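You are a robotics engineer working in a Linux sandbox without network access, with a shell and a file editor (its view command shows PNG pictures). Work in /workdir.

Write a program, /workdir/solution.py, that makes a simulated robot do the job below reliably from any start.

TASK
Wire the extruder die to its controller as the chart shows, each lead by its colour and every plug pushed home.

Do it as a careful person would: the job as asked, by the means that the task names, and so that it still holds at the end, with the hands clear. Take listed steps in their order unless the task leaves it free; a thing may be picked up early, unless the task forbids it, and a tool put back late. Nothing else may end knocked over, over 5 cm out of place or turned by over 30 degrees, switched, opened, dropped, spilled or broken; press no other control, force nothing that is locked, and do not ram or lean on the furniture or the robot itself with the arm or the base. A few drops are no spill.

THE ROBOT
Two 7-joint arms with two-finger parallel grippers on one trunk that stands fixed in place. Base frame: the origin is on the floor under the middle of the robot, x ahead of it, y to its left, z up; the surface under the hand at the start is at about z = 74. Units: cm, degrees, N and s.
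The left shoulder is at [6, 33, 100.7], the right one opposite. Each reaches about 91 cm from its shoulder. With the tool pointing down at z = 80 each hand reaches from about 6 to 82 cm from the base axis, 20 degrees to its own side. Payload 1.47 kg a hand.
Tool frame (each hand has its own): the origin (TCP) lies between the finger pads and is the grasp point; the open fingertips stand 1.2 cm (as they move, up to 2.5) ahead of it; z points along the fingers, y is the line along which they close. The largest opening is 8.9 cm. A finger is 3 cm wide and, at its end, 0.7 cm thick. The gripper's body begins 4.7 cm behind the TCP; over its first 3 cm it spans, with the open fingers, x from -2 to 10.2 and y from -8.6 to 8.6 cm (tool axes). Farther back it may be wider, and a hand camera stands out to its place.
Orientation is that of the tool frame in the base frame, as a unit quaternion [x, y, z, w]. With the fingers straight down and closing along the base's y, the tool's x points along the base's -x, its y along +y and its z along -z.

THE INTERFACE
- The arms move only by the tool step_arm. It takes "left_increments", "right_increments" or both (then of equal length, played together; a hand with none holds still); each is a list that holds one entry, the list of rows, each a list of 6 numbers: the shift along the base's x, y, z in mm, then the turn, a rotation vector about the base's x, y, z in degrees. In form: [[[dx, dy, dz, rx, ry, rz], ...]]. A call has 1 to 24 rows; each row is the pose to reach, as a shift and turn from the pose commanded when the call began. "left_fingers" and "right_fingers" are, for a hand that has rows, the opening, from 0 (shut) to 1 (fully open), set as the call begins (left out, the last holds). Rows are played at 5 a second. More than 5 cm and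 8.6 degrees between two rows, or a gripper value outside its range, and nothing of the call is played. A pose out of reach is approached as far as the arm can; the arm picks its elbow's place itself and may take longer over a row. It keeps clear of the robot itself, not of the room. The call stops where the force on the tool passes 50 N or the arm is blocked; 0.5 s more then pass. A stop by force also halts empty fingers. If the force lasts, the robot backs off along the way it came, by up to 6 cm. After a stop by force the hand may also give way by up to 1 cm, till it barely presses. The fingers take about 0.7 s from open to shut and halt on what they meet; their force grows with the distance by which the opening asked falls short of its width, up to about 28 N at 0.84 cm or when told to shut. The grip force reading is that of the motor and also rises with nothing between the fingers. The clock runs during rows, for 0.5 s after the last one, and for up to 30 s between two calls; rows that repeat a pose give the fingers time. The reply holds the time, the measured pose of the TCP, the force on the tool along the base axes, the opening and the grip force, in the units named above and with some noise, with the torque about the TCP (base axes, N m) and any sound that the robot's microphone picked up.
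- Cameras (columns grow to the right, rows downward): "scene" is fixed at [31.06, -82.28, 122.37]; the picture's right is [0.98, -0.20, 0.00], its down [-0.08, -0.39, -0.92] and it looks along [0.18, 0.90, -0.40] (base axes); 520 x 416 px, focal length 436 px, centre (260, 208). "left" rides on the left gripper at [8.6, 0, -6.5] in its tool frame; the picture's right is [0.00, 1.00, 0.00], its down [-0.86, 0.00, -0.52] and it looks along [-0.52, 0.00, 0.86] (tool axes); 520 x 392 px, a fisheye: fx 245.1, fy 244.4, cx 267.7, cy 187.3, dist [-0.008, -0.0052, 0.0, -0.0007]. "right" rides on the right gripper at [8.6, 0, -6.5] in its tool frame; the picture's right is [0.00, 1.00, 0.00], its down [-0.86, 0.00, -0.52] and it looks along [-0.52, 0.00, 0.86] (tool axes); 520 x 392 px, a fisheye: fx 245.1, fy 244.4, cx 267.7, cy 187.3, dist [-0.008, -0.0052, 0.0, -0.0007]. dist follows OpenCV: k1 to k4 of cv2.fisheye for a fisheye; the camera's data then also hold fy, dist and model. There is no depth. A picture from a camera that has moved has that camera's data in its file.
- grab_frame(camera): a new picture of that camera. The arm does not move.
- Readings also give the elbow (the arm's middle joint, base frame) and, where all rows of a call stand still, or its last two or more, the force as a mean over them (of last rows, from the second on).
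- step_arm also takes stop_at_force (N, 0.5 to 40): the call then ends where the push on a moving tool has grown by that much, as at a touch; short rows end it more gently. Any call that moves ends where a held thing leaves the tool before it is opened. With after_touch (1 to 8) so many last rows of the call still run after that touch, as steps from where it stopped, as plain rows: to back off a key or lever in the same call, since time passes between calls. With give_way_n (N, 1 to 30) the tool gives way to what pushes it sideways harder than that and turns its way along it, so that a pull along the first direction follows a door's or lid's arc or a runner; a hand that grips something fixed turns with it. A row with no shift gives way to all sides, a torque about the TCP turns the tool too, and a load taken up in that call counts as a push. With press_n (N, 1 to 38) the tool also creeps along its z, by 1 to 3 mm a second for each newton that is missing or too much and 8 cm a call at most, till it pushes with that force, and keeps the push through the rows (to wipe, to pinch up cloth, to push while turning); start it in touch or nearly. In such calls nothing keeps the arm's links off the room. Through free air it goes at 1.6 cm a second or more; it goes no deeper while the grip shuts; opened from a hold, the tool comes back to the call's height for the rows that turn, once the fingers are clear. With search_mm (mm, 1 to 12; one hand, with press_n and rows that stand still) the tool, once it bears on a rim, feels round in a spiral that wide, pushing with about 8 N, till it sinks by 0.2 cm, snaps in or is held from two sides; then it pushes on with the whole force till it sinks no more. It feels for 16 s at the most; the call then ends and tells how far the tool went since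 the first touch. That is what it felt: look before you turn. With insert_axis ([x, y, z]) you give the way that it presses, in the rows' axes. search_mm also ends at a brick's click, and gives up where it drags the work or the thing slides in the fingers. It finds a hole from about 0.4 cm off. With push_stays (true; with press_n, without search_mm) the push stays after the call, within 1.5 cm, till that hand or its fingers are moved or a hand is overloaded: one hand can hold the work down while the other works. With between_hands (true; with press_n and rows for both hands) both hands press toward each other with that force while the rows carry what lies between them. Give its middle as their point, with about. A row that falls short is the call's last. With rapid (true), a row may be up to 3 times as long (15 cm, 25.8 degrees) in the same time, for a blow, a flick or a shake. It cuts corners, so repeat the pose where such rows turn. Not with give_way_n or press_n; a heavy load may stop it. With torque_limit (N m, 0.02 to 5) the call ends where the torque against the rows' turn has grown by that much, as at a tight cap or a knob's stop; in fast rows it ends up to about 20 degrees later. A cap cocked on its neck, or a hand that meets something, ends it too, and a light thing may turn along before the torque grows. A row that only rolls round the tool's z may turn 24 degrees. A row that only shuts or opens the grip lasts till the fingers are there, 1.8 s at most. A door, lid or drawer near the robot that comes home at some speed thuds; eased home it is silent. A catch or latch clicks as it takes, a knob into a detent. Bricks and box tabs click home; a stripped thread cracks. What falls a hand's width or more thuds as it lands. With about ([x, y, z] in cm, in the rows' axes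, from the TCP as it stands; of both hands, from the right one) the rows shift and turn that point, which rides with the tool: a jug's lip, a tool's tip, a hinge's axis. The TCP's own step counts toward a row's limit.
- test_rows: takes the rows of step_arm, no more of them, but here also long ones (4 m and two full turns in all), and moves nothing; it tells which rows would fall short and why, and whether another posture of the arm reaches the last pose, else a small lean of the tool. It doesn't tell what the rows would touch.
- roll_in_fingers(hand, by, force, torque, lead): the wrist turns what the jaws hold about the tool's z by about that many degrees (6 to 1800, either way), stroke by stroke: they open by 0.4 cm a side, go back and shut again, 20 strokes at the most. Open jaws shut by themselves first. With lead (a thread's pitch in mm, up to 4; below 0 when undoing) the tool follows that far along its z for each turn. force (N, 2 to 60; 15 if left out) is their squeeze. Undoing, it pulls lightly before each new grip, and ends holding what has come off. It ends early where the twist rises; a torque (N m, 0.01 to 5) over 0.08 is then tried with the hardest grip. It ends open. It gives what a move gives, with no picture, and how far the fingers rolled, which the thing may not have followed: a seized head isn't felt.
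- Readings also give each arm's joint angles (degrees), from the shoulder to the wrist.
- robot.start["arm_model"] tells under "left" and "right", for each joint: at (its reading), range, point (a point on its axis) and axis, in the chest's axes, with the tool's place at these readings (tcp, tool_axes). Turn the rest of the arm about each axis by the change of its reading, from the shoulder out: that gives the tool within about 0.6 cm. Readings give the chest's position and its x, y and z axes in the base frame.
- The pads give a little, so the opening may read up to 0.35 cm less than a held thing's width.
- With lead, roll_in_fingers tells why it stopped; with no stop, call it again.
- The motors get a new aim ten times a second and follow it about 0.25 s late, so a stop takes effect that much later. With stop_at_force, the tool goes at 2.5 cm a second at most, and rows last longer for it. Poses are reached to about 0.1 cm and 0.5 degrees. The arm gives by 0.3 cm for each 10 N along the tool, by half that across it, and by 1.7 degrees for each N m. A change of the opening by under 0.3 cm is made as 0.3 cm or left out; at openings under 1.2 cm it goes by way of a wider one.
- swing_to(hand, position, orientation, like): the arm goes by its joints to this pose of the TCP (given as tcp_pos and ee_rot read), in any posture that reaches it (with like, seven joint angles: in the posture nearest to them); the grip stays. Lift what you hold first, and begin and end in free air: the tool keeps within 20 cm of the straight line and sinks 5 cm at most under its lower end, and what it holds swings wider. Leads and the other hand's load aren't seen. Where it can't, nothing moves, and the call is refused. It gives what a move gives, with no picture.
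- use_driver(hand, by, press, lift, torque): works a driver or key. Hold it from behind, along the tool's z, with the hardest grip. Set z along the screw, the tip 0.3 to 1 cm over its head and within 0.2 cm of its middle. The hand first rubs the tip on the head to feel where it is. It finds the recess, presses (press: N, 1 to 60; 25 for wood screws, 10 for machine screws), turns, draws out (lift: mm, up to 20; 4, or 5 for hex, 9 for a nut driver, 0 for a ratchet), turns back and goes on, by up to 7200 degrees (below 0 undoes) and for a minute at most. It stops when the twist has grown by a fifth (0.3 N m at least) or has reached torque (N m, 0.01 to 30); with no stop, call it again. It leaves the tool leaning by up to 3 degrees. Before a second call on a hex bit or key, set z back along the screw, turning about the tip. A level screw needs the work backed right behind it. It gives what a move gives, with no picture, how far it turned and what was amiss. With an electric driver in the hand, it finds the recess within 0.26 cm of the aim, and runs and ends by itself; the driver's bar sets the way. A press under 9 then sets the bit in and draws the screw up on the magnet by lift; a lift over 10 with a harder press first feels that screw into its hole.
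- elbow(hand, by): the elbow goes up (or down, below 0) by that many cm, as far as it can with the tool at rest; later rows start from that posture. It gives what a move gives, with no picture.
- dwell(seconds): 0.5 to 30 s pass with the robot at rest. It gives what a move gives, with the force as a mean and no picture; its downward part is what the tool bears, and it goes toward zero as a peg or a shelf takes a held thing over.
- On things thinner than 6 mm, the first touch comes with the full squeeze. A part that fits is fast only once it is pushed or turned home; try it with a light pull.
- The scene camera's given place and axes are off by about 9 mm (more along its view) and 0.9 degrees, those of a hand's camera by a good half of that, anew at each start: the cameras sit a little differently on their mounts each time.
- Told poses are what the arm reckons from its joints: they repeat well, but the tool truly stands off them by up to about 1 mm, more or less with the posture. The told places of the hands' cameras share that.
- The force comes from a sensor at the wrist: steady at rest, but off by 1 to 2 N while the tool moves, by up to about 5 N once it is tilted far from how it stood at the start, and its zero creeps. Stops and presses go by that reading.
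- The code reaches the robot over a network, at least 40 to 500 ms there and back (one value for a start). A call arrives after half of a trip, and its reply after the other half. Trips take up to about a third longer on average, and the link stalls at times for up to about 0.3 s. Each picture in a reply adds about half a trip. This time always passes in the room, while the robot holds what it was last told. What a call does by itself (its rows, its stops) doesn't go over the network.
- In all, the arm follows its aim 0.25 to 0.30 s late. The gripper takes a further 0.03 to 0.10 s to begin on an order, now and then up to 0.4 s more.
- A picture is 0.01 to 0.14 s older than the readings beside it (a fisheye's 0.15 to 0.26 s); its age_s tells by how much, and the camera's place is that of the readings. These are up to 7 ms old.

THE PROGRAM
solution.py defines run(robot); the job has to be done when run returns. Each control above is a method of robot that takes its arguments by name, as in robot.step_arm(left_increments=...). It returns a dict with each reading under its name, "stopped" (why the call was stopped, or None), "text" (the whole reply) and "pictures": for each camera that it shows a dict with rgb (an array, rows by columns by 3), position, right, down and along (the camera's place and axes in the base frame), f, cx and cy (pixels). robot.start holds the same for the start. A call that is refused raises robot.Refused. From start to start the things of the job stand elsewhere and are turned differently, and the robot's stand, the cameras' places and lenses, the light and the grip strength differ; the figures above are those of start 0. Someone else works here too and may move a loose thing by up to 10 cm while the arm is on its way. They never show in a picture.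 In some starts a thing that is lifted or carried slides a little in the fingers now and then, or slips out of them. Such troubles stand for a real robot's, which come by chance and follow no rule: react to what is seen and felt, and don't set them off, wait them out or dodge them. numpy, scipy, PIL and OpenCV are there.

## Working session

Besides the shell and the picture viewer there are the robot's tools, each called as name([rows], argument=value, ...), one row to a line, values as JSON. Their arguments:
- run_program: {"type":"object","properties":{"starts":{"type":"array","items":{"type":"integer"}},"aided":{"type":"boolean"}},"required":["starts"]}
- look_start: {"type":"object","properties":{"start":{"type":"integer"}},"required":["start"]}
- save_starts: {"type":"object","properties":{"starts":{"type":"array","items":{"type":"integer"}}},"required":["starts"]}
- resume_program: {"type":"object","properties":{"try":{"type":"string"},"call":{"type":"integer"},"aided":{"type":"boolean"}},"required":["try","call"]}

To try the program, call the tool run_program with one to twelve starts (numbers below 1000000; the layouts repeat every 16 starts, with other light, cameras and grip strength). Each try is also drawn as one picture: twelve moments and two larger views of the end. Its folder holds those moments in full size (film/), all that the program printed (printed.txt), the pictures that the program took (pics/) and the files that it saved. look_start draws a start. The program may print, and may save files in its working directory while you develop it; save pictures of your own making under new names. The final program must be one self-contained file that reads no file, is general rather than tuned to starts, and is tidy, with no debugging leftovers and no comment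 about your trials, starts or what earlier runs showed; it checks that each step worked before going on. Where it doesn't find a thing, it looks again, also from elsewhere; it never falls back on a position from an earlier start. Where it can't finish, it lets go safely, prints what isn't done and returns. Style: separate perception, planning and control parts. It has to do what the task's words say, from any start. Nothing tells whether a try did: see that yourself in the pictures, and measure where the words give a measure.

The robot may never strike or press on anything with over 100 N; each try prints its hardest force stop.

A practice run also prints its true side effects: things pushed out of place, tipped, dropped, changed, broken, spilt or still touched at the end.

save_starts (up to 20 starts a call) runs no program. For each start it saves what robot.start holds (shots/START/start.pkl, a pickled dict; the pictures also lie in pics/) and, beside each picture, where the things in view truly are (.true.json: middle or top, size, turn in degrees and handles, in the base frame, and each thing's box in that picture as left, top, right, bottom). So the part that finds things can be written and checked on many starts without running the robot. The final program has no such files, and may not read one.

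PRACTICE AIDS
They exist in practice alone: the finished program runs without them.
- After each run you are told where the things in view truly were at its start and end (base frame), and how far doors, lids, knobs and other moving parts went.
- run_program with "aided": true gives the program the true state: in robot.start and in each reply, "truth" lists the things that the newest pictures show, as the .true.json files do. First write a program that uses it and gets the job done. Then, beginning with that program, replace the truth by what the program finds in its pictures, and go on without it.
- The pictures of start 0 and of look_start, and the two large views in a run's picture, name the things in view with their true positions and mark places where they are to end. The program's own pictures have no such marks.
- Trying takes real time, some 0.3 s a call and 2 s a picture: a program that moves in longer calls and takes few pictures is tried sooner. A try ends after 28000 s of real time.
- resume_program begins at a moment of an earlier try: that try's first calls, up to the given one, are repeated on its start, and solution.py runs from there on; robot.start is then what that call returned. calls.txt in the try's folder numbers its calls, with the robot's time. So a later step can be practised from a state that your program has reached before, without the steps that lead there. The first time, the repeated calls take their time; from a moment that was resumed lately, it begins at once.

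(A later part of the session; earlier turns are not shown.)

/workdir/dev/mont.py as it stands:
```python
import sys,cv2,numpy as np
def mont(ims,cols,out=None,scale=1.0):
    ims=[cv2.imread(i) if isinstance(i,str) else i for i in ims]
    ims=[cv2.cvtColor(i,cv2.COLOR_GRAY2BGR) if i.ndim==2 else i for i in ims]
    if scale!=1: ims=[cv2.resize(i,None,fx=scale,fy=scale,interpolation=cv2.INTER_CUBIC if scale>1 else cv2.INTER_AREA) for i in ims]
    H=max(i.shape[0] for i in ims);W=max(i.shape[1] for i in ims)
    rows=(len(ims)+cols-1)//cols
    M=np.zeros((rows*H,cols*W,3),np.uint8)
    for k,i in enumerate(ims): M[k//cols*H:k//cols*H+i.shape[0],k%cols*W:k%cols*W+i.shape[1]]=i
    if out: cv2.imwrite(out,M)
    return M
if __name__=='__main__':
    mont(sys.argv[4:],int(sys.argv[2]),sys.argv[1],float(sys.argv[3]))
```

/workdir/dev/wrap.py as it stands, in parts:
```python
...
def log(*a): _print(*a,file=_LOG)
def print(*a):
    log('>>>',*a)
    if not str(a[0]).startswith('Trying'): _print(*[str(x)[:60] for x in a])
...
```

```bash
cd /workdir; sh dev/sum.sh 022_start125 | sed 's/ [0-9]*:swing//g; s/Not done[^>]*//g' | cut -c1-230; sed -n '/CHART/,$p' runs/022_start133/log.txt | grep -E "stop=|track" | head -14 | cut -c1-150
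```

```text
## 022_start125
28:swing
59 d bla 60,26 y83 WAY body(c1.49 r-16) lay33,19
74 d gre 53,28 y86 WAY body(c2.00 r0) lay43,23
89 c blu 52,-5 y-84 body(c2.63 r0) lay57,-1
105 c blu 57,-1 y-83 body(c2.59 r0) lay54,0
122 c blu 54,-0 y-85 OK 
141 d blu 54,35 y84 OK 
155 d gre 42,25 y73 WAY lay35,24
167 d red 47,25 y97 OK 
181 d bla 51,4 y105 <184 the black plug isn't where it was seen.>
189 c red 55,-10 y-71 body(c2.29 r0) lay37,2
205 c red 36,2 y-85 FAIL -1.15,-0.04,0.21 <218 the red plug didn't go into the controller.> lay49,24
235 c bla 49,15 y-13 WAY body(c1.35 r0) lay36,8
254 c red 45,14 y-9 (nosink) OK -0.55,0.03,0.49
274 c bla 50,11 y-26 body(c2.88 r0) lay37,5 287:heard: thud, thud, t
294 c gre 50,-20 y-98 body(c1.39 r0) lay50,-20
310 c gre 50,-20 y-97 body(c1.98 r0) lay50,-20
326 c gre 50,-20 y-91 OK 
346 d gre 36,26 y151 body(c2.41 r0) lay34,25
362 c bla 50,7 y-34 <365 the black plug isn't where it was seen.>
370 d gre 34,27 y122 OK 
385 c yel 41,-18 y-86 OK 
400 d yel 37,35 y88 OK  439:heard: pop lay48,36 449:heard: pop lay40,29 459:heard: pop lay58,40 469:heard: pop lay38,9 <473 ANEW> [blu -0.03] [gre -0.05] [red None] [yel -0.08]
487 c red 61,4 y-34 (nosink) FAIL -0.57,0.03,0.46 <496 the red plug didn't go into the controller.> lay48,-8
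508 d red 57,37 y64 OK 
522 d blu 39,14 y-91 WAY body(c1.50 r0) lay36,14 <536 the left hand was stopped with the plug: stopped in row 5 (left hand): the held thing left t>
541 d bla 48,6 y128 <544 the black plug isn't where it was seen.>
549 d yel 48,36 y71 OK 
563 d bla 48,6 y123 <566 the black plug isn't where it was seen.>
571 d blu 38,15 y-99 WAY body(c2.54 r0) lay36,15 <586 the left hand was stopped with the plug: stopped in row 19 (left hand): the force on the too> <589 > <589 > <589 > <589 > <589 >
END real 3410 s, clock 1319, calls 589, pics 127
 59 t87 l n15 stop=4 [62.75  3.03 89.28] y-1 l18.5 F-1,1,0 g 0.0 J147,-50,-110,106,-62,38,-115
 60 t90 l n18 stop=35 [62.78  1.53 89.27] y-1 l18.6 F-1,0,0 g 0.0 J150,-51,-111,104,-63,39,-114 the force on the tool changed by as much
 61 t93 l n13 stop=35 [62.82  0.64 89.3 ] y-1 l18.6 F-1,0,-0 g 0.0 J152,-51,-111,103,-63,39,-113 the force on the tool changed by as much
    track 0.99 [ 0.37 -1.47  0.  ] 1.1
    track 0.99 [0.01 0.06 0.  ] -0.1
 71 t110 l n15 stop=4 [62.81  1.61 89.22] y-1 l18.8 F-1,0,1 g 0.0 J150,-51,-111,104,-64,38,-112
 72 t113 l n14 stop=35 [62.86  0.23 89.21] y0 l18.9 F-1,1,0 g 0.0 J153,-50,-112,102,-64,39,-110 the force on the tool changed by as much
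 73 t115 l n9 stop=35 [62.83 -0.12 89.21] y-1 l18.5 F-1,1,-0 g 0.0 J153,-51,-112,102,-63,40,-111 the force on the tool changed by as much
    track 0.98 [ 0.21 -0.62  0.  ] 0.2
    track 0.99 [-0.01  0.05  0.  ] 0.1
 83 t133 l n15 stop=4 [62.96  0.94 89.28] y-0 l18.9 F-1,0,0 g 0.0 J152,-50,-112,103,-64,39,-111
 84 t136 l n11 stop=35 [63.29 -0.56 89.18] y0 l18.3 F-6,19,3 g 0.0 J155,-52,-112,100,-63,41,-111
 85 t137 l n6 stop=35 [63.15 -1.62 89.16] y-0 l18.8 F-6,22,3 g 0.0 J157,-52,-113,99,-64,40,-110
    track 0.99 [ 0.23 -1.36  0.  ] 1.8
```

```bash
cd /workdir && sed -n '/CHART/,$p' runs/022_start133/log.txt | grep -E "stop=35|track|>>>" | sed -n 13,40p | cut -c1-130; grep -E "loose" runs/022_start125/log.txt | head -15 | cut -c5-200; ls runs/022_start125/v*.png | sed 's#.*/v##; s/.png//' | sed -n 22,70p | tr '\n' ' '
```

```text
 96 t156 l n7 stop=35 [62.85 -1.64 89.2 ] y2 l18.5 F-3,6,1 g 0.0 J157,-50,-114,100,-64,39,-107
 97 t158 l n3 stop=35 [62.86 -1.65 89.2 ] y1 l19.1 F-3,9,0 g 0.0 J157,-50,-114,100,-64,39,-107
    track 0.98 [ 0.02 -0.03  0.  ] -0.1
    track 0.99 [-0.05 -0.01  0.  ] 0.0
>>> Trying again: there is no room for the hand at the blue socket of the die.
111 t182 l n7 stop=35 [62.86 -1.65 89.19] y2 l18.9 F-1,3,-0 g 0.0 J157,-49,-115,100,-63,38,-107
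112 t183 l n2 stop=35 [62.86 -1.66 89.2 ] y2 l18.9 F-4,9,0 g 0.0 J158,-49,-115,100,-63,39,-107
    track 0.98 [ 0.11 -0.01  0.  ] 0.1
    track 0.99 [0.01 0.03 0.  ] 0.2
123 t202 l n7 stop=35 [62.87 -1.64 89.27] y2 l18.6 F-2,5,2 g 0.0 J157,-50,-114,100,-64,39,-107
124 t203 l n2 stop=35 [62.86 -1.65 89.27] y2 l19.1 F-3,8,1 g 0.0 J157,-50,-114,100,-64,39,-107
    track 0.99 [ 0.05 -0.03  0.  ] -0.0
    track 0.99 [ 0.02 -0.07  0.  ] -0.2
135 t221 l n7 stop=35 [62.81 -1.64 89.27] y2 l18.8 F-2,4,0 g 0.0 J157,-50,-114,100,-63,39,-107
136 t222 l n2 stop=35 [62.82 -1.64 89.27] y2 l18.9 F-6,10,2 g 0.0 J157,-50,-114,100,-63,39,-107
    track 0.99 [ 0.05 -0.02  0.  ] 0.1
    track 0.99 [0.   0.02 0.  ] 0.2
147 t240 l n7 stop=35 [62.89 -1.63 89.28] y1 l18.5 F-2,5,1 g 0.0 J157,-50,-115,100,-62,38,-108
148 t242 l n3 stop=35 [62.88 -1.64 89.28] y2 l18.9 F-5,10,3 g 0.0 J158,-49,-115,100,-63,38,-108
    track 0.99 [ 0.03 -0.04  0.  ] 0.4
    track 0.99 [-0.05  0.02  0.  ] 0.2
>>> Trying again: there is no room for the hand at the blue socket of the die.
159 t260 l n7 stop=35 [62.9  -1.62 89.32] y2 l18.6 F-2,5,1 g 0.0 J158,-49,-115,100,-62,38,-108
160 t261 l n3 stop=35 [62.89 -1.63 89.32] y2 l18.6 F-3,9,2 g 0.0 J158,-49,-115,100,-62,39,-108
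    track 0.98 [0.01 0.02 0.  ] 0.3
    track 0.99 [ 0.03 -0.1   0.  ] 0.0
171 t281 l n7 stop=35 [62.81 -1.66 89.25] y2 l18.8 F-4,6,2 g 0.0 J158,-48,-116,100,-62,38,-108
172 t282 l n2 stop=35 [62.85 -1.65 89.22] y2 l18.6 F-4,9,2 g 0.0 J158,-49,-116,100,-62,38,-108
loose bla 54,-25,-90 | bla 60,26,83 | blu 58,-6,-87 | blu 55,46,93 | gre 53,29,86 | gre 50,-23,-93 | red 47,25,103 | red 58,-25,-69 | yel 41,-18,-86 | yel 37,34,94
loose bla 54,-25,-93 | bla 34,19,105 | blu 52,-5,-85 | blu 55,46,92 | gre 53,28,86 | gre 50,-23,-93 | red 47,25,103 | red 58,-25,-69 | yel 41,-18,-87 | yel 37,34,94
loose bla 54,-25,-93 | bla 34,20,105 | blu 52,-5,-84 | blu 55,46,92 | gre 50,-24,-92 | gre 43,24,71 | red 47,25,103 | red 58,-25,-69 | yel 41,-18,-87 | yel 37,34,95
loose bla 54,-21,-106 | bla 34,19,140 | blu 57,-1,-83 | blu 55,49,87 | gre 50,-24,-92 | gre 42,25,73 | red 47,25,101 | red 58,-25,-73 | yel 41,-18,-86 | yel 37,34,95
loose bla 54,-21,-106 | bla 34,19,144 | blu 54,-0,-85 | blu 55,49,86 | gre 50,-24,-92 | gre 42,25,73 | red 47,25,101 | red 58,-25,-73 | yel 41,-18,-87 | yel 37,34,95
loose bla 54,-20,-97 | bla 35,20,158 | blu 54,35,84 | gre 50,-24,-91 | gre 42,25,73 | red 47,25,101 | red 58,-25,-72 | yel 41,-18,-86 | yel 37,34,95
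loose bla 54,-20,-97 | bla 35,20,158 | gre 50,-24,-91 | gre 42,25,73 | red 47,25,100 | red 58,-25,-72 | yel 41,-18,-87 | yel 37,34,94
loose bla 54,-20,-97 | gre 50,-23,-91 | gre 35,25,93 | red 47,25,97 | red 58,-25,-72 | yel 41,-18,-87 | yel 37,34,95
loose bla 54,-20,-97 | bla 51,4,105 | gre 50,-20,-100 | gre 35,25,94 | red 55,-10,-69 | yel 41,-18,-86 | yel 37,34,95
loose bla 54,-20,-97 | gre 50,-20,-100 | gre 35,25,94 | red 55,-10,-71 | yel 41,-18,-87 | yel 37,34,95
loose bla 54,-19,-81 | gre 50,-20,-101 | gre 33,27,114 | red 36,2,-85 | yel 41,-18,-86 | yel 37,34,96
loose bla 49,15,-13 | gre 50,-20,-98 | gre 34,27,142 | red 52,19,-0 | yel 41,-18,-87 | yel 37,34,95
loose bla 36,8,-62 | gre 50,-20,-98 | gre 33,27,122 | red 45,14,-9 | yel 41,-18,-87 | yel 37,34,96
loose bla 50,11,-26 | gre 50,-20,-96 | gre 36,26,148 | red 63,4,-27 | yel 41,-18,-87 | yel 37,34,96
loose gre 50,-20,-98 | gre 36,26,152 | red 63,4,-27 | yel 41,-18,-87 | yel 37,34,96
061l 073l 074r 076l 088l 089r 091r 102l 105r 107r 119l 122r 124r 138l 141r 143l 154l 155r 157l 166l 167r 169l 180l 181r 184l 186l 189r 191r 202l 205r 207r 228r 230r 232l 235r 238r 251l 254r 257r 271l 274r 277r 291l 294r 296r 307l 310r 312r 323l 
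```

```bash
cd /workdir && R=runs/022_start125; python3 dev/mont.py /tmp/m.png 3 1.0 $R/v089r.png $R/v141r.png $R/v181r.png $R/v205r.png $R/v235r.png $R/v254r.png $R/v274r.png $R/v277r.png $R/v294r.png; sed -n '/^207 /,/^226 /p;/^277 /,/^289 /p' $R/log.txt | grep -v "PIC\|loose" | cut -c1-175
```

```text
--- CLOSE red [36.36  1.43 74.6 ] y-88 p0 exact gap2.6 w1.30 c0.00 y-88 roll0 [36.31  2.53 76.89] 
208 t432 r n9 fing=0.29 [36.27  2.98 78.44] y-87 l13.9 F0,0,0 g 2.55 J0,42,60,114,-49,67,-6
209 t435 r n7 stop=4 [36.39  2.52 76.9 ] y-87 l13.8 F0,0,0 g 2.55 J-0,44,60,115,-51,65,-5
210 t437 r n4 fing=0 [36.41  2.51 76.91] y-88 l14.0 F0,0,1 g 1.33 J0,44,60,115,-51,66,-5
211 t441 r n20  [60.7   1.14 81.2 ] y-12 l14.3 F0,0,0 g 1.33 J-9,58,62,90,-70,64,-97
212 t444 r n8 stop=5 [62.71  0.74 81.23] y-12 l13.9 F-0,1,-0 g 1.33 J-8,59,61,85,-69,64,-100
213 t450 r n3 pres=9 sear=5 [63.27  0.63 81.42] y-11 l12.7 F-0,1,0 g 1.29 J-7,60,60,82,-67,66,-104 the right tool went since the first touc it sank and bears again, or is held
214 t452 r n8  [63.3   0.67 81.45] y-11 l12.2 F-9,-2,2 g 1.33 J-6,60,60,82,-66,66,-104
215 t454 r n8  [63.33  0.68 81.47] y-11 l11.9 F-14,-2,4 g 1.33 J-6,60,60,81,-66,66,-105
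216 t458 r n11 stop=3 [63.29  0.66 81.44] y-11 l12.6 F-3,0,0 g 1.33 J-6,60,60,82,-66,65,-104
217 t460 r n11 stop=3 [62.85  0.7  81.44] y-11 l12.7 F0,0,-0 g 1.33 J-7,59,60,84,-66,65,-103
--- PUSH controller red False off [-1.15 -0.04  0.21] turn [-0.32  1.28  0.92]
218 t462 r n5  [58.91  1.51 81.4 ] y-11 l12.6 F0,0,0 g 1.33 J-9,56,62,92,-67,64,-98
>>> Trying again: the red plug didn't go into the controller.
--- LAY 0 to [48.66 24.07 74.53] yaw -30
219 t464 l n7  [ 56.34  56.52 106.93] y0 l-13.1 F-0,-1,0 g 8.84 J128,-70,-61,51,-90,138,-175
220 t467 l n11  [ 35.91  26.01 100.01] y-0 l15.1 F-1,0,0 g 8.84 J110,-97,-41,146,-66,118,-104
221 swing_to left None [63.4, -42.5, -33.0, 127.1, -21.9, 90.6, -142.5]
222 t472 l n11  [ 55.64  57.4  106.94] y1 l-12.7 F-0,-0,0 g 8.84 J124,-67,-67,53,-81,134,-175
223 t477 r n19  [47.8  24.57 78.09] y-30 l12.6 F0,0,0 g 1.29 J39,74,51,45,-62,80,-74
224 t479 r n6 stop=3 [47.78 24.63 76.94] y-30 l12.7 F0,1,2 g 1.29 J40,74,50,45,-62,79,-74
225 t480 r n4 fing=0.26 [47.74 24.55 76.84] y-30 l12.7 F0,0,-0 g 2.33 J39,74,50,46,-62,78,-73
226 t483 r n7  [46.07 25.57 85.64] y-30 l12.7 F-0,0,-0 g 2.33 J42,70,55,40,-63,88,-75
--- CLOSE black [50.48 11.32 74.6 ] y-13 p0 body gap2.4 w1.30 c2.88 y-13 roll0 [51.36 11.12 77.07] 
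278 t601 r n14 fing=0.27 [51.4  11.12 78.66] y-13 l0.3 F0,0,0 g 2.37 J1,70,71,81,-67,75,-91
279 t603 r n7 stop=4 [51.38 11.19 77.06] y-13 l0.1 F0,0,0 g 2.37 J2,72,70,80,-68,74,-91
280 t604 r n2 fing=0.22 [51.37 11.19 77.08] y-13 l0.1 F0,0,0 g 1.96 J2,72,70,80,-68,74,-91
281 t606 r n2 fing=0.17 [51.37 11.18 77.09] y-13 l0.1 F0,-0,-0 g 1.55 J2,72,70,80,-68,74,-91
282 t607 r n2 fing=0.13 [51.37 11.18 77.09] y-13 l0.1 F0,0,0 g 1.18 J2,72,70,80,-68,74,-91
283 t609 r n2 fing=0.078 [51.36 11.17 77.1 ] y-13 l0.1 F0,0,0 g 1.18 J2,72,70,80,-68,74,-91
284 t610 r n2 fing=0.03 [51.35 11.17 77.1 ] y-13 l0.1 F0,0,0 g 1.18 J2,71,70,80,-68,74,-91
--- PINCH 1.18 1.3
--- LAY 0 to [37.23  5.32 74.1 ] yaw -30
285 t622 r n16 stop=4 [38.06  4.93 77.74] y-30 l0.1 F0,0,0 g 1.18 J-16,60,76,117,-68,66,-57
286 t623 r n5 stop=3 [38.01  4.94 76.74] y-30 l0.1 F0,-0,0 g 1.18 J-15,61,74,117,-69,65,-58 the force on the tool changed by as much
287 t625 r n4 fing=0.25 [38.01  4.94 76.74] y-30 l0.1 F0,0,-0 g 2.18 J-15,61,74,117,-69,65,-58 heard: thud, thud, thud
288 t628 r n8  [38.01  4.95 85.76] y-30 l0.1 F0,0,0 g 2.18 J-20,55,85,115,-59,73,-61
289 t629 r n2  [38.03  2.78 85.7 ] y-30 l0.1 F0,0,-0 g 2.18 J-25,55,87,119,-59,72,-62
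```

View /tmp/m.png

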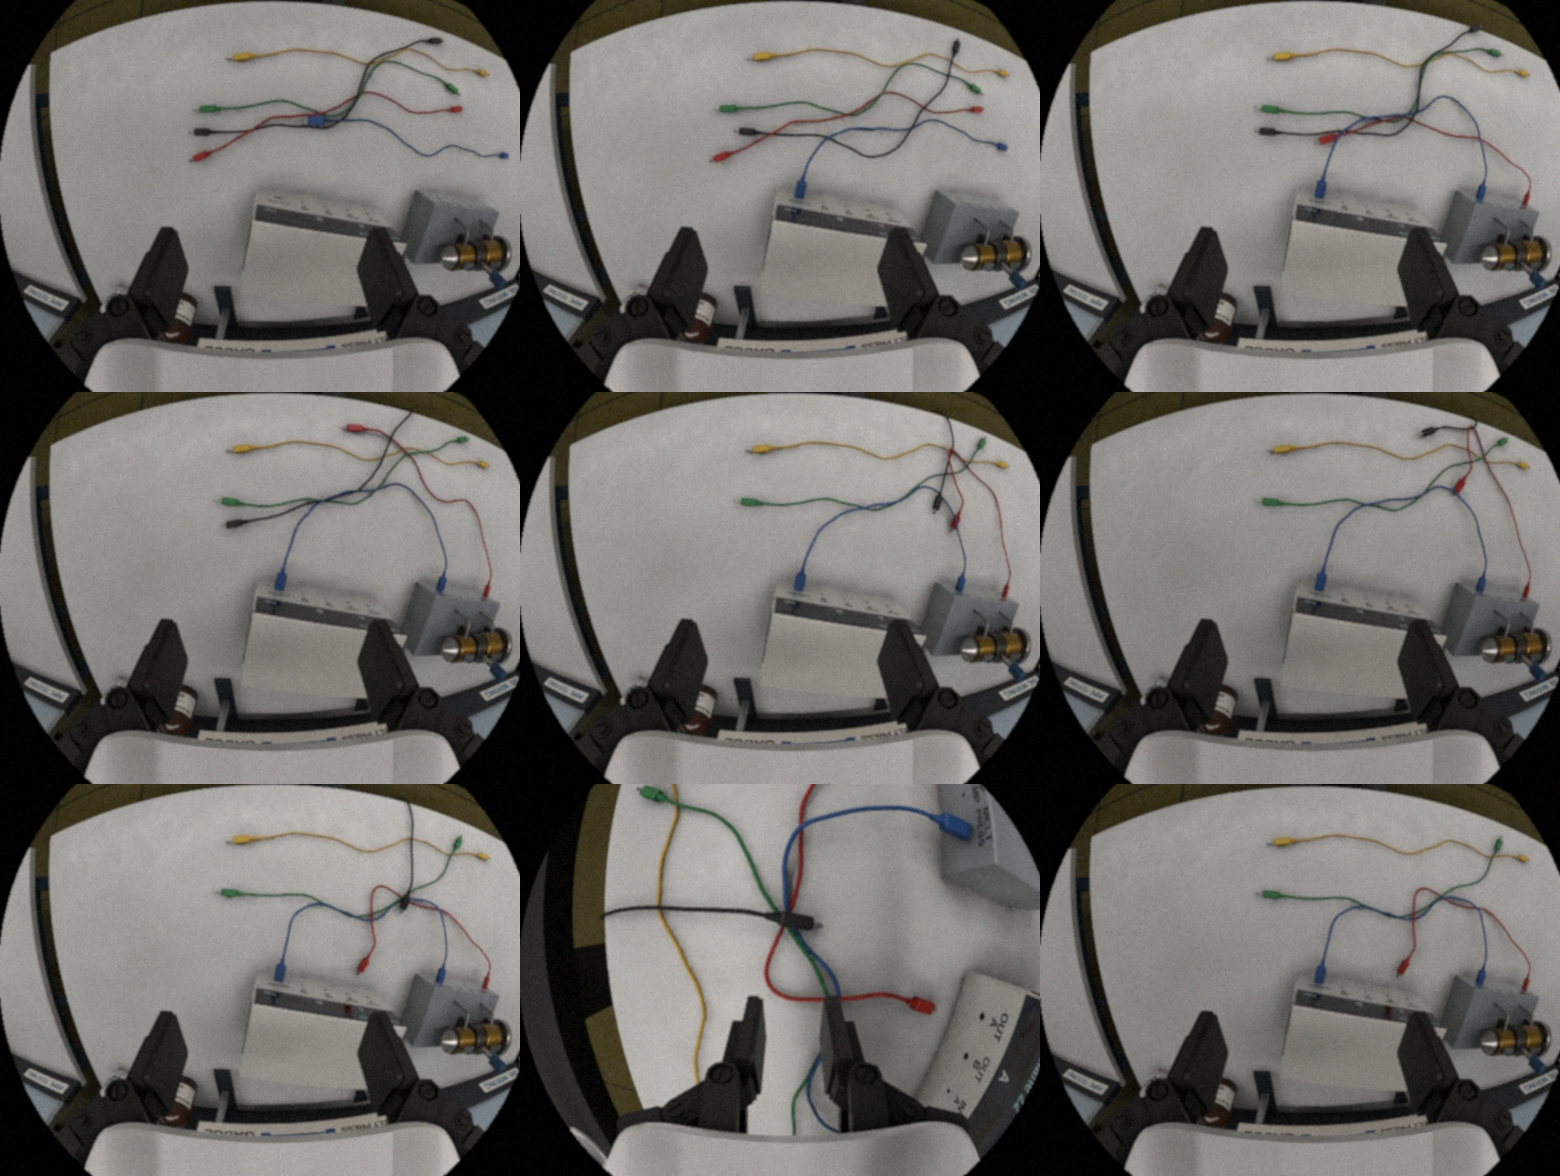

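```bash
cd /workdir && R=runs/022_start125; sed -n '/^257 /,/^270 /p;/^487 /,/^497 /p' $R/log.txt | grep -v "PIC\|loose" | cut -c1-215; grep PANEL $R/log.txt | cut -c1-160;  grep -h "PUSH" runs/0{19,22}*/log.txt | grep "controller red" | cut -c1-100; python3 dev/mont.py /tmp/m.png 2 1.3 $R/v207r.png $R/v257r.png
```

```text
--- CLOSE red [45.19 14.48 74.6 ] y-24 p0 exact gap2.6 w1.30 c0.00 y-24 roll0 [44.18 14.93 76.89] 
258 t542 r n14 fing=0.29 [43.81 15.08 78.48] y-24 l13.9 F0,0,0 g 2.55 J23,48,43,92,-53,60,-69
259 t544 r n7 stop=4 [44.17 14.88 76.81] y-24 l13.9 F0,0,0 g 2.55 J24,50,41,92,-54,58,-69
260 t546 r n4 fing=0 [44.18 14.88 76.82] y-24 l13.9 F-0,0,0 g 1.29 J24,50,41,92,-54,58,-69
261 t551 r n19  [60.73  1.21 81.2 ] y-12 l14.1 F0,0,-0 g 1.29 J1,48,44,90,-54,54,-102
262 t553 r n8 stop=5 [62.7   0.81 81.05] y-11 l14.0 F-0,0,-0 g 1.29 J2,50,44,86,-54,55,-106
263 t571 r n3 pres=9 sear=5 [63.45  0.64 81.58] y-11 l13.1 F-5,3,-5 g 1.33 J3,51,43,83,-51,57,-109 the right tool went since the first touc
264 t573 r n8  [63.48  0.64 81.59] y-11 l12.7 F-11,3,-2 g 1.33 J3,51,43,82,-51,58,-109
265 t575 r n8  [63.58  0.69 81.57] y-11 l12.4 F-17,1,-1 g 1.33 J4,51,43,81,-50,58,-110
266 t577 r n11 stop=3 [63.56  0.67 81.57] y-11 l12.6 F-2,0,-2 g 1.33 J3,51,42,82,-51,58,-109 the force on the tool changed by as much
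267 t579 r n11 stop=3 [63.44  0.69 81.63] y-11 l12.6 F-1,0,-0 g 1.33 J3,51,42,82,-51,58,-109 the force on the tool changed by as much
--- PUSH controller red True off [-0.55  0.03  0.49] turn [-1.03  1.32  0.68]
268 t580 r n4 fing=0.26 [63.47  0.67 81.56] y-11 l12.6 F0,0,0 g 2.29 J3,51,42,82,-51,58,-109
269 t583 r n8  [61.49  1.2  90.37] y-11 l12.6 F0,0,-0 g 2.29 J2,42,47,83,-44,65,-112
270 t585 l n4 fing=1 [ 56.29  36.73 107.07] y-0 l-13.2 F-0,-1,0 g 8.84 J133,-68,-65,69,-68,131,-144
=== NEXT ('controller', 'red [61.3   4.28 74.6 ] y-34 p0', 'exact gap2.6 w1.30 c0.00 y-34 roll0 [60.39  4.9  76.89]', '') 
488 t1080 r n13 fing=0.33 [57.1  -0.64 85.35] y-90 l-20.0 F0,0,0 g 2.89 J-31,64,77,100,-55,56,-31
--- CLOSE red [61.15  4.25 74.6 ] y-24 p-0 exact gap2.6 w1.30 c0.00 y-24 roll0 [60.15  4.7  76.89] 
490 t1085 r n14 fing=0.29 [59.8   4.88 78.38] y-25 l14.1 F0,0,0 g 2.55 J-2,67,65,81,-77,73,-81
491 t1087 r n7 stop=4 [60.11  4.69 76.95] y-25 l14.1 F0,-0,0 g 2.55 J-1,68,64,80,-78,72,-81
492 t1089 r n4 fing=0 [60.21  4.66 76.96] y-24 l14.2 F1,-0,1 g 1.29 J-2,68,64,80,-78,71,-82
493 t1091 r n10  [60.77  1.13 81.24] y-11 l13.8 F0,0,0 g 1.29 J-11,63,69,88,-76,70,-96
494 t1094 r n8 stop=5 [62.73  0.84 81.25] y-12 l14.3 F0,0,0 g 1.29 J-10,65,69,84,-77,71,-98
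495 t1111 r n3 pres=9 sear=5 [63.48  0.69 81.74] y-11 l12.9 F-7,0,-11 g 1.33 J-8,64,66,81,-73,71,-102 the right tool went since the first touc
--- PUSH controller red False off [-0.57  0.03  0.46] turn [-1.11  1.28  0.01]
496 t1113 r n5  [60.09  1.49 82.85] y-12 l14.2 F0,0,0 g 1.29 J-10,60,68,89,-73,70,-96
>>> Trying again: the red plug didn't go into the controller.
--- LAY 0 to [47.84 -7.98 74.53] yaw -30
497 t1117 r n14  [46.93 -7.33 78.04] y-30 l14.4 F0,0,0 g 1.29 J-30,48,72,125,-75,61,-64
--- PANEL Panel(middle=array([65.36, 27.77, 78.89]), yaw=np.float64(-6.768366017995078)) [ 0.23 -0.13 -0.33 -0.27  0.01 -0.02] [0.27 0.15 0.26 0.13 0.64]
--- PANEL Panel(middle=array([65.56, -3.88, 78.9 ]), yaw=np.float64(-11.43560628849966)) [-0.04  0.31 -0.26 -0.51 -0.89  0.09] [0.29 0.28 0.16 0.18 0.69]
--- PUSH controller red True off [-0.5   0.02  0.07] turn [-0.08  0.87  0.76]
--- PUSH controller red True off [0.13 0.39 0.15] turn [0.13 0.78 0.35]
--- PUSH controller red True off [ 0.06 -0.04  0.04] turn [ 0.22  1.22 -0.04]
--- PUSH controller red True off [ 0.08 -0.05  0.16] turn [-0.22  1.23  0.29]
--- PUSH controller red True off [-0.05 -0.03  0.02] turn [ 0.21 -0.02 -0.01]
--- PUSH controller red True off [ 0.05 -0.02  0.06] turn [-0.65  1.18  0.35]
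--- PUSH controller red True off [-0.01  0.03  0.03] turn [0.41 1.14 0.62]
--- PUSH controller red True off [-0.05 -0.08  0.03] turn [0.11 0.53 0.55]
--- PUSH controller red True off [ 0.07 -0.04  0.17] turn [-0.43  1.61  0.42]
--- PUSH controller red True off [ 0.07 -0.15  0.03] turn [0.53 0.99 1.21]
--- PUSH controller red False off [-1.15 -0.04  0.21] turn [-0.32  1.28  0.92]
--- PUSH controller red True off [-0.55  0.03  0.49] turn [-1.03  1.32  0.68]
--- PUSH controller red False off [-0.57  0.03  0.46] turn [-1.11  1.28  0.01]
```

View /tmp/m.png

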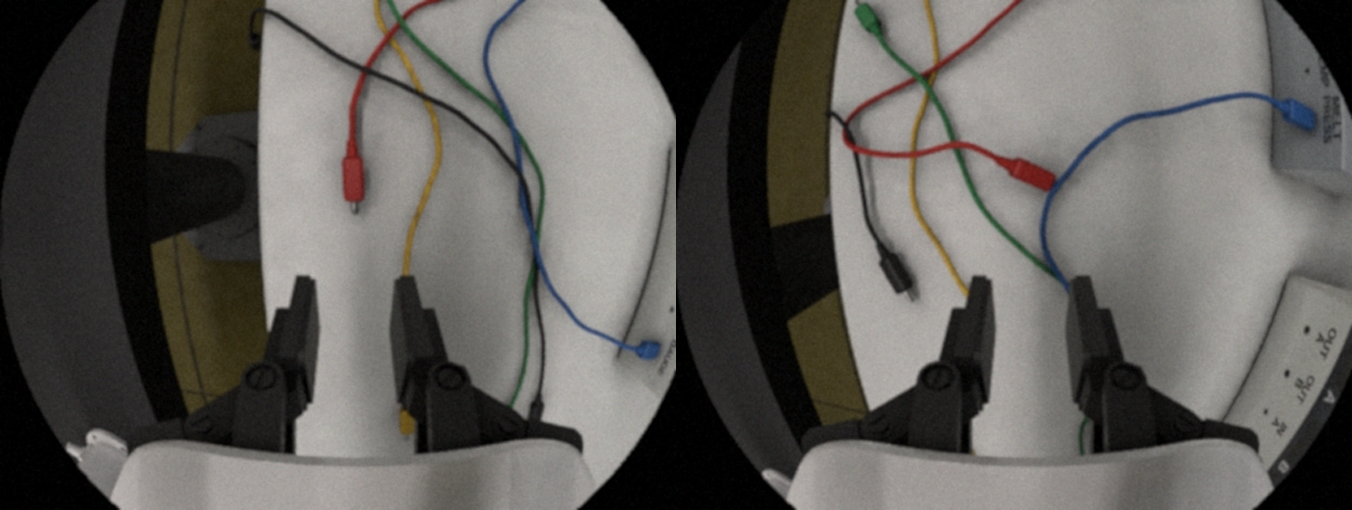

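```bash
cd /workdir && grep -B6 "PUSH controller red" runs/019_start109/log.txt | grep -v "PIC\|loose" | cut -c1-200; python3 - <<'EOT'
import glob,re,numpy as np
rows=[]
for f in sorted(glob.glob('/workdir/runs/0[12][0-9]_*/log.txt')):
    if f.split('/')[3][:3] not in ('015','016','017','019','022'): continue
    L=open(f).read().split('\n')
    for i,l in enumerate(L):
        if 'pres=9' in l:
            j=next(k for k in range(i,len(L)) if L[k].startswith('--- PUSH'))
            P=lambda s:np.array([float(x) for x in re.search(r'\[(.*?)\]',s).group(1).split()])
            T=lambda s:int(re.search(r' t(\d+) ',s).group(1))
            snap=[k-i for k in range(i,j) if 'snap' in L[k]]
            rows.append((f.split('/')[3],L[j].split()[2][0],L[j].split()[3],'sank' in l,T(l)-T(L[i-1]),snap[0] if snap else -1,L[j].split()[4],P(l)-P(L[i-1]),re.search(r' F(\S+)',l).group(1),P(L[j])))
import collections
print(len(rows),collections.Counter((r[2],r[3],r[5]) for r in rows))
np.set_printoptions(precision=2,suppress=True)
for r in rows:
    if not r[3] or r[5]!=1: print(*r)
print('time of sank',collections.Counter(r[4] for r in rows if r[3]))
EOT
```

```text
173 t346 r n8 stop=5 [62.67  0.66 81.3 ] y-11 l13.8 F0,-0,-0 g 1.31 J26,40,9,89,-22,43,-121
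174 t351 r n3 pres=9 sear=5 [63.36  0.51 81.31] y-10 l12.8 F-1,-0,0 g 1.28 J25,42,10,86,-22,45,-123 the right tool went since the first touc it sank and bears again, or is held from
175 t354 r n8  [63.41  0.54 81.32] y-11 l12.4 F-7,-1,2 g 1.31 J25,42,10,85,-21,46,-124
176 t356 r n8  [63.48  0.56 81.32] y-11 l12.2 F-14,-3,4 g 1.31 J25,42,10,85,-21,47,-124
177 t359 r n12 stop=3 [63.45  0.52 81.29] y-10 l12.7 F-2,1,-0 g 1.31 J25,42,10,86,-22,45,-124
178 t360 r n12 stop=3 [63.44  0.52 81.28] y-10 l12.8 F-1,0,-0 g 1.31 J25,42,10,86,-22,45,-123 the force on the tool changed by as much
--- PUSH controller red True off [-0.5   0.02  0.07] turn [-0.08  0.87  0.76]
--
400 t820 r n8 stop=5 [62.62  0.62 81.2 ] y-11 l14.2 F0,-1,-0 g 1.31 J-8,59,61,85,-69,64,-100
401 t838 r n3 pres=9 sear=5 [63.53  0.57 81.23] y-11 l12.8 F-8,0,-10 g 1.28 J-5,59,58,82,-66,65,-104 the right tool went since the first touc
402 t840 r n8  [63.84  0.68 81.29] y-11 l12.9 F-8,2,-10 g 1.31 J-5,59,58,81,-65,65,-104
403 t842 r n8  [64.11  0.76 81.35] y-11 l12.9 F-7,5,-10 g 1.31 J-5,60,58,80,-65,64,-105
404 t844 r n12 stop=3 [64.1   0.76 81.34] y-11 l13.1 F-0,0,-0 g 1.31 J-5,59,58,81,-65,64,-104 the force on the tool changed by as much
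405 t845 r n12 stop=3 [64.09  0.76 81.34] y-11 l13.2 F-0,-0,0 g 1.31 J-5,59,58,81,-65,64,-104 the force on the tool changed by as much
--- PUSH controller red True off [0.13 0.39 0.15] turn [0.13 0.78 0.35]
248 Counter({('yellow', True, 1): 45, ('green', True, 1): 42, ('blue', True, 1): 36, ('red', True, 1): 32, ('black', True, 1): 30, ('black', False, 1): 9, ('red', False, 1): 7, ('blue', False, 1): 6, ('black', True, 0): 5, ('blue', True, 0): 5, ('black', True, 2): 4, ('green', True, -1): 3, ('green', True, 2): 3, ('red', True, 0): 3, ('yellow', True, 2): 3, ('red', False, -1): 3, ('blue', True, 2): 2, ('red', True, -1): 2, ('yellow', True, -1): 2, ('red', False, 0): 1, ('green', False, 1): 1, ('red', False, 2): 1, ('yellow', False, -1): 1, ('green', True, 0): 1, ('red', True, 2): 1})
015_start51 d blue False 18 1 True [ 0.76 -0.25  0.05] -11,3,3 [-0.02 -0.06  0.1 ]
015_start57 c red False 18 0 True [ 1.11 -0.01  0.01] -8,-0,1 [-0.16 -0.03  0.08]
015_start57 c green True 7 -1 True [ 1.14  0.08 -0.13] -0,1,-0 [-0.21  0.   -0.06]
015_start57 d black True 18 0 True [1.25 0.1  0.02] -2,0,-1 [-0.    0.05 -0.04]
015_start68 c black False 17 1 True [0.88 0.13 0.09] -9,4,3 [-0.03  0.13  0.11]
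015_start70 d black True 12 0 True [ 1.38  0.05 -0.06] -1,-0,-1 [ 0.16 -0.1   0.04]
015_start70 d blue False 17 1 True [ 0.78 -0.03 -0.04] -7,2,-2 [ 0.05 -0.12 -0.06]
015_start70 c black True 6 2 True [ 0.76 -0.28  0.02] -1,-0,0 [ 0.03 -0.15  0.06]
015_start70 d red False 18 1 True [1.11 0.05 0.08] -13,-3,4 [ 0.18 -0.09  0.08]
016_start101 d green True 7 2 True [1.66 0.57 0.03] -0,1,0 [ 0.5  -0.08 -0.02]
016_start103 d blue True 14 2 True [ 0.86 -0.25  0.12] -1,1,-0 [ 0.18 -0.07  0.02]
016_start103 d black True 15 0 True [ 1.34 -0.21  0.  ] -1,-0,-0 [ 0.   -0.02  0.02]
016_start103 c green True 11 -1 True [ 1.02  0.   -0.09] -2,-0,1 [-0.58  0.09 -0.14]
016_start103 d red False 17 1 True [ 1.05 -0.34  0.04] -9,13,6 [ 0.12 -0.15 -0.01]
016_start103 c red False 18 1 True [0.89 0.01 0.07] -4,2,-5 [0.04 0.07 0.01]
016_start103 c green False 18 1 True [ 0.32 -0.03  0.1 ] -8,3,-5 [-0.02  0.05  0.08]
016_start104 d red True 17 0 True [ 1.44 -0.01  0.1 ] -1,0,0 [0.12 0.12 0.08]
016_start96 c black False 18 1 True [ 1.13 -0.1  -0.07] -9,-1,0 [ 0.34  0.04 -0.08]
016_start96 c red False 17 2 True [ 1.2  -0.27  0.46] -9,11,3 [ 0.53 -0.1   0.11]
016_start96 c yellow False 18 -1 True [ 1.47 -0.28 -0.03] -8,11,7 [-0.03 -0.06 -0.24]
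016_start97 c green True 9 2 True [ 1.24 -0.07  0.  ] -0,-0,-0 [ 0.02 -0.01 -0.  ]
016_start97 c black False 17 1 True [ 0.98 -0.07  0.03] -12,-2,1 [ 0.05 -0.04  0.  ]
016_start98 d black False 18 1 True [ 1.01 -0.14  0.07] -6,7,-10 [0.08 0.07 0.08]
016_start98 c black True 11 2 True [0.83 0.02 0.13] -1,0,-0 [-0.11  0.01  0.03]
016_start98 c blue False 17 1 True [ 0.92 -0.19  0.08] -2,10,-10 [ 0.15 -0.01  0.03]
017_start101 c blue False 17 1 True [0.95 0.01 0.07] -6,6,-7 [ 0.37 -0.24  0.02]
017_start101 d black True 9 2 True [0.79 0.26 0.03] -0,0,-0 [ 0.12 -0.04 -0.06]
017_start106 d red False 18 1 True [0.81 0.25 0.02] -5,-3,-5 [-0.02  0.07  0.03]
017_start107 d black False 18 1 True [1.05 0.01 0.18] -15,1,1 [ 0.15 -0.07  0.04]
017_start107 d blue True 17 0 True [ 1.27 -0.11  0.01] -0,-0,0 [ 0.07 -0.05 -0.  ]
017_start108 c yellow True 7 2 True [ 1.22 -0.09 -0.04] -1,0,-1 [ 0.04  0.03 -0.06]
017_start108 c black True 12 2 True [ 0.88 -0.16  0.04] -1,-0,-1 [ 0.06 -0.04  0.04]
017_start96 d green True 10 0 True [1.61 0.18 0.05] -1,0,-0 [-0.09 -0.   -0.01]
017_start96 c blue True 11 0 True [ 1.23 -0.12 -0.07] -1,0,-1 [ 0.05 -0.01  0.02]
019_start109 d blue False 17 1 True [ 0.74 -0.21  0.14] -11,6,-4 [-0.09 -0.16  0.01]
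019_start109 c red True 5 -1 True [ 0.69 -0.15  0.01] -1,-0,0 [-0.5   0.02  0.07]
019_start109 c red False 18 -1 True [ 0.91 -0.05  0.03] -8,0,-10 [0.13 0.39 0.15]
019_start109 d yellow True 7 -1 True [ 0.94 -0.21 -0.09] 1,1,0 [-0.48 -0.1  -0.12]
019_start110 d black True 17 0 True [1.11 0.04 0.12] -1,0,-1 [-0.11 -0.06  0.05]
019_start110 c black False 17 1 True [ 0.92 -0.06  0.07] -4,10,-9 [ 0.09 -0.1   0.06]
019_start110 d blue True 17 0 True [ 1.16  0.   -0.04] -1,0,-2 [-0.06 -0.03 -0.02]
019_start111 d green True 12 -1 True [ 1.2  -0.2  -0.07] -1,0,1 [-0.33  0.01 -0.23]
019_start111 d black True 17 0 True [ 1.23 -0.13  0.02] -1,-1,0 [-0.    0.05  0.04]
019_start111 c red False 18 1 True [1.   0.04 0.19] -4,2,-10 [ 0.08 -0.05  0.16]
019_start111 c black False 17 1 True [ 0.99 -0.09  0.09] -10,0,2 [ 0.1  -0.06  0.11]
019_start111 c blue False 18 1 True [ 0.99 -0.14  0.15] -6,6,-11 [ 0.16 -0.11  0.14]
019_start124 d red True 18 0 True [ 1.31 -0.01  0.05] -2,0,-2 [ 0.09  0.06 -0.01]
022_start114 d blue True 17 0 True [ 1.28 -0.23 -0.03] -0,0,-0 [ 0.09 -0.07  0.01]
022_start114 d black False 18 1 True [ 0.93 -0.23 -0.03] -8,4,-0 [ 0.15 -0.07 -0.  ]
022_start114 c red False 18 1 True [ 0.97 -0.17  0.11] -10,6,-4 [-0.01  0.03  0.03]
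022_start114 d yellow True 12 2 True [ 1.23 -0.28  0.  ] -1,-0,-0 [ 0.07 -0.05 -0.06]
022_start115 d blue True 16 0 True [ 1.3  -0.36 -0.02] -0,-0,-0 [ 0.11 -0.01 -0.05]
022_start115 c blue True 6 2 True [ 0.49 -0.15  0.11] -1,-1,-0 [-0.07 -0.06  0.05]
022_start115 c red True 17 0 True [ 1.19 -0.05 -0.01] -1,-1,-0 [-0.05 -0.08  0.03]
022_start115 c yellow True 7 -1 True [ 1.18  0.01 -0.09] 1,-1,0 [-0.13 -0.   -0.08]
022_start116 c red False 18 1 True [ 1.   -0.04  0.2 ] -6,3,-12 [ 0.07 -0.04  0.17]
022_start116 d yellow True 9 2 True [ 1.25 -0.01  0.13] -1,-1,-0 [ 0.18 -0.05  0.01]
022_start116 c black False 18 1 True [0.96 0.   0.1 ] -9,2,2 [ 0.03 -0.05  0.07]
022_start119 c red True 6 2 True [ 0.69 -0.28  0.03] -1,-0,-0 [ 0.07 -0.15  0.03]
022_start125 c red True 6 -1 False [ 0.56 -0.11  0.19] -0,1,0 [-1.15 -0.04  0.21]
022_start125 c red False 18 -1 True [ 0.75 -0.17  0.53] -5,3,-5 [-0.55  0.03  0.49]
022_start125 c green True 10 2 True [ 1.2  -0.21  0.15] 0,1,1 [0.06 0.04 0.03]
022_start125 c red False 17 -1 False [ 0.75 -0.15  0.49] -7,0,-11 [-0.57  0.03  0.46]
time of sank Counter({11: 53, 10: 46, 7: 20, 12: 18, 9: 14, 8: 14, 15: 10, 14: 9, 17: 7, 13: 7, 6: 6, 3: 6, 4: 3, 18: 3, 16: 2, 5: 1})
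```

```bash
cd /workdir; wc -l src/*.py
```

```text
  262 src/a_head.py
  192 src/b_panel.py
  227 src/c_plug.py
  120 src/d_chart.py
  293 src/e_plan.py
  128 src/f_arm.py
  622 src/g_job.py
 1844 total
```

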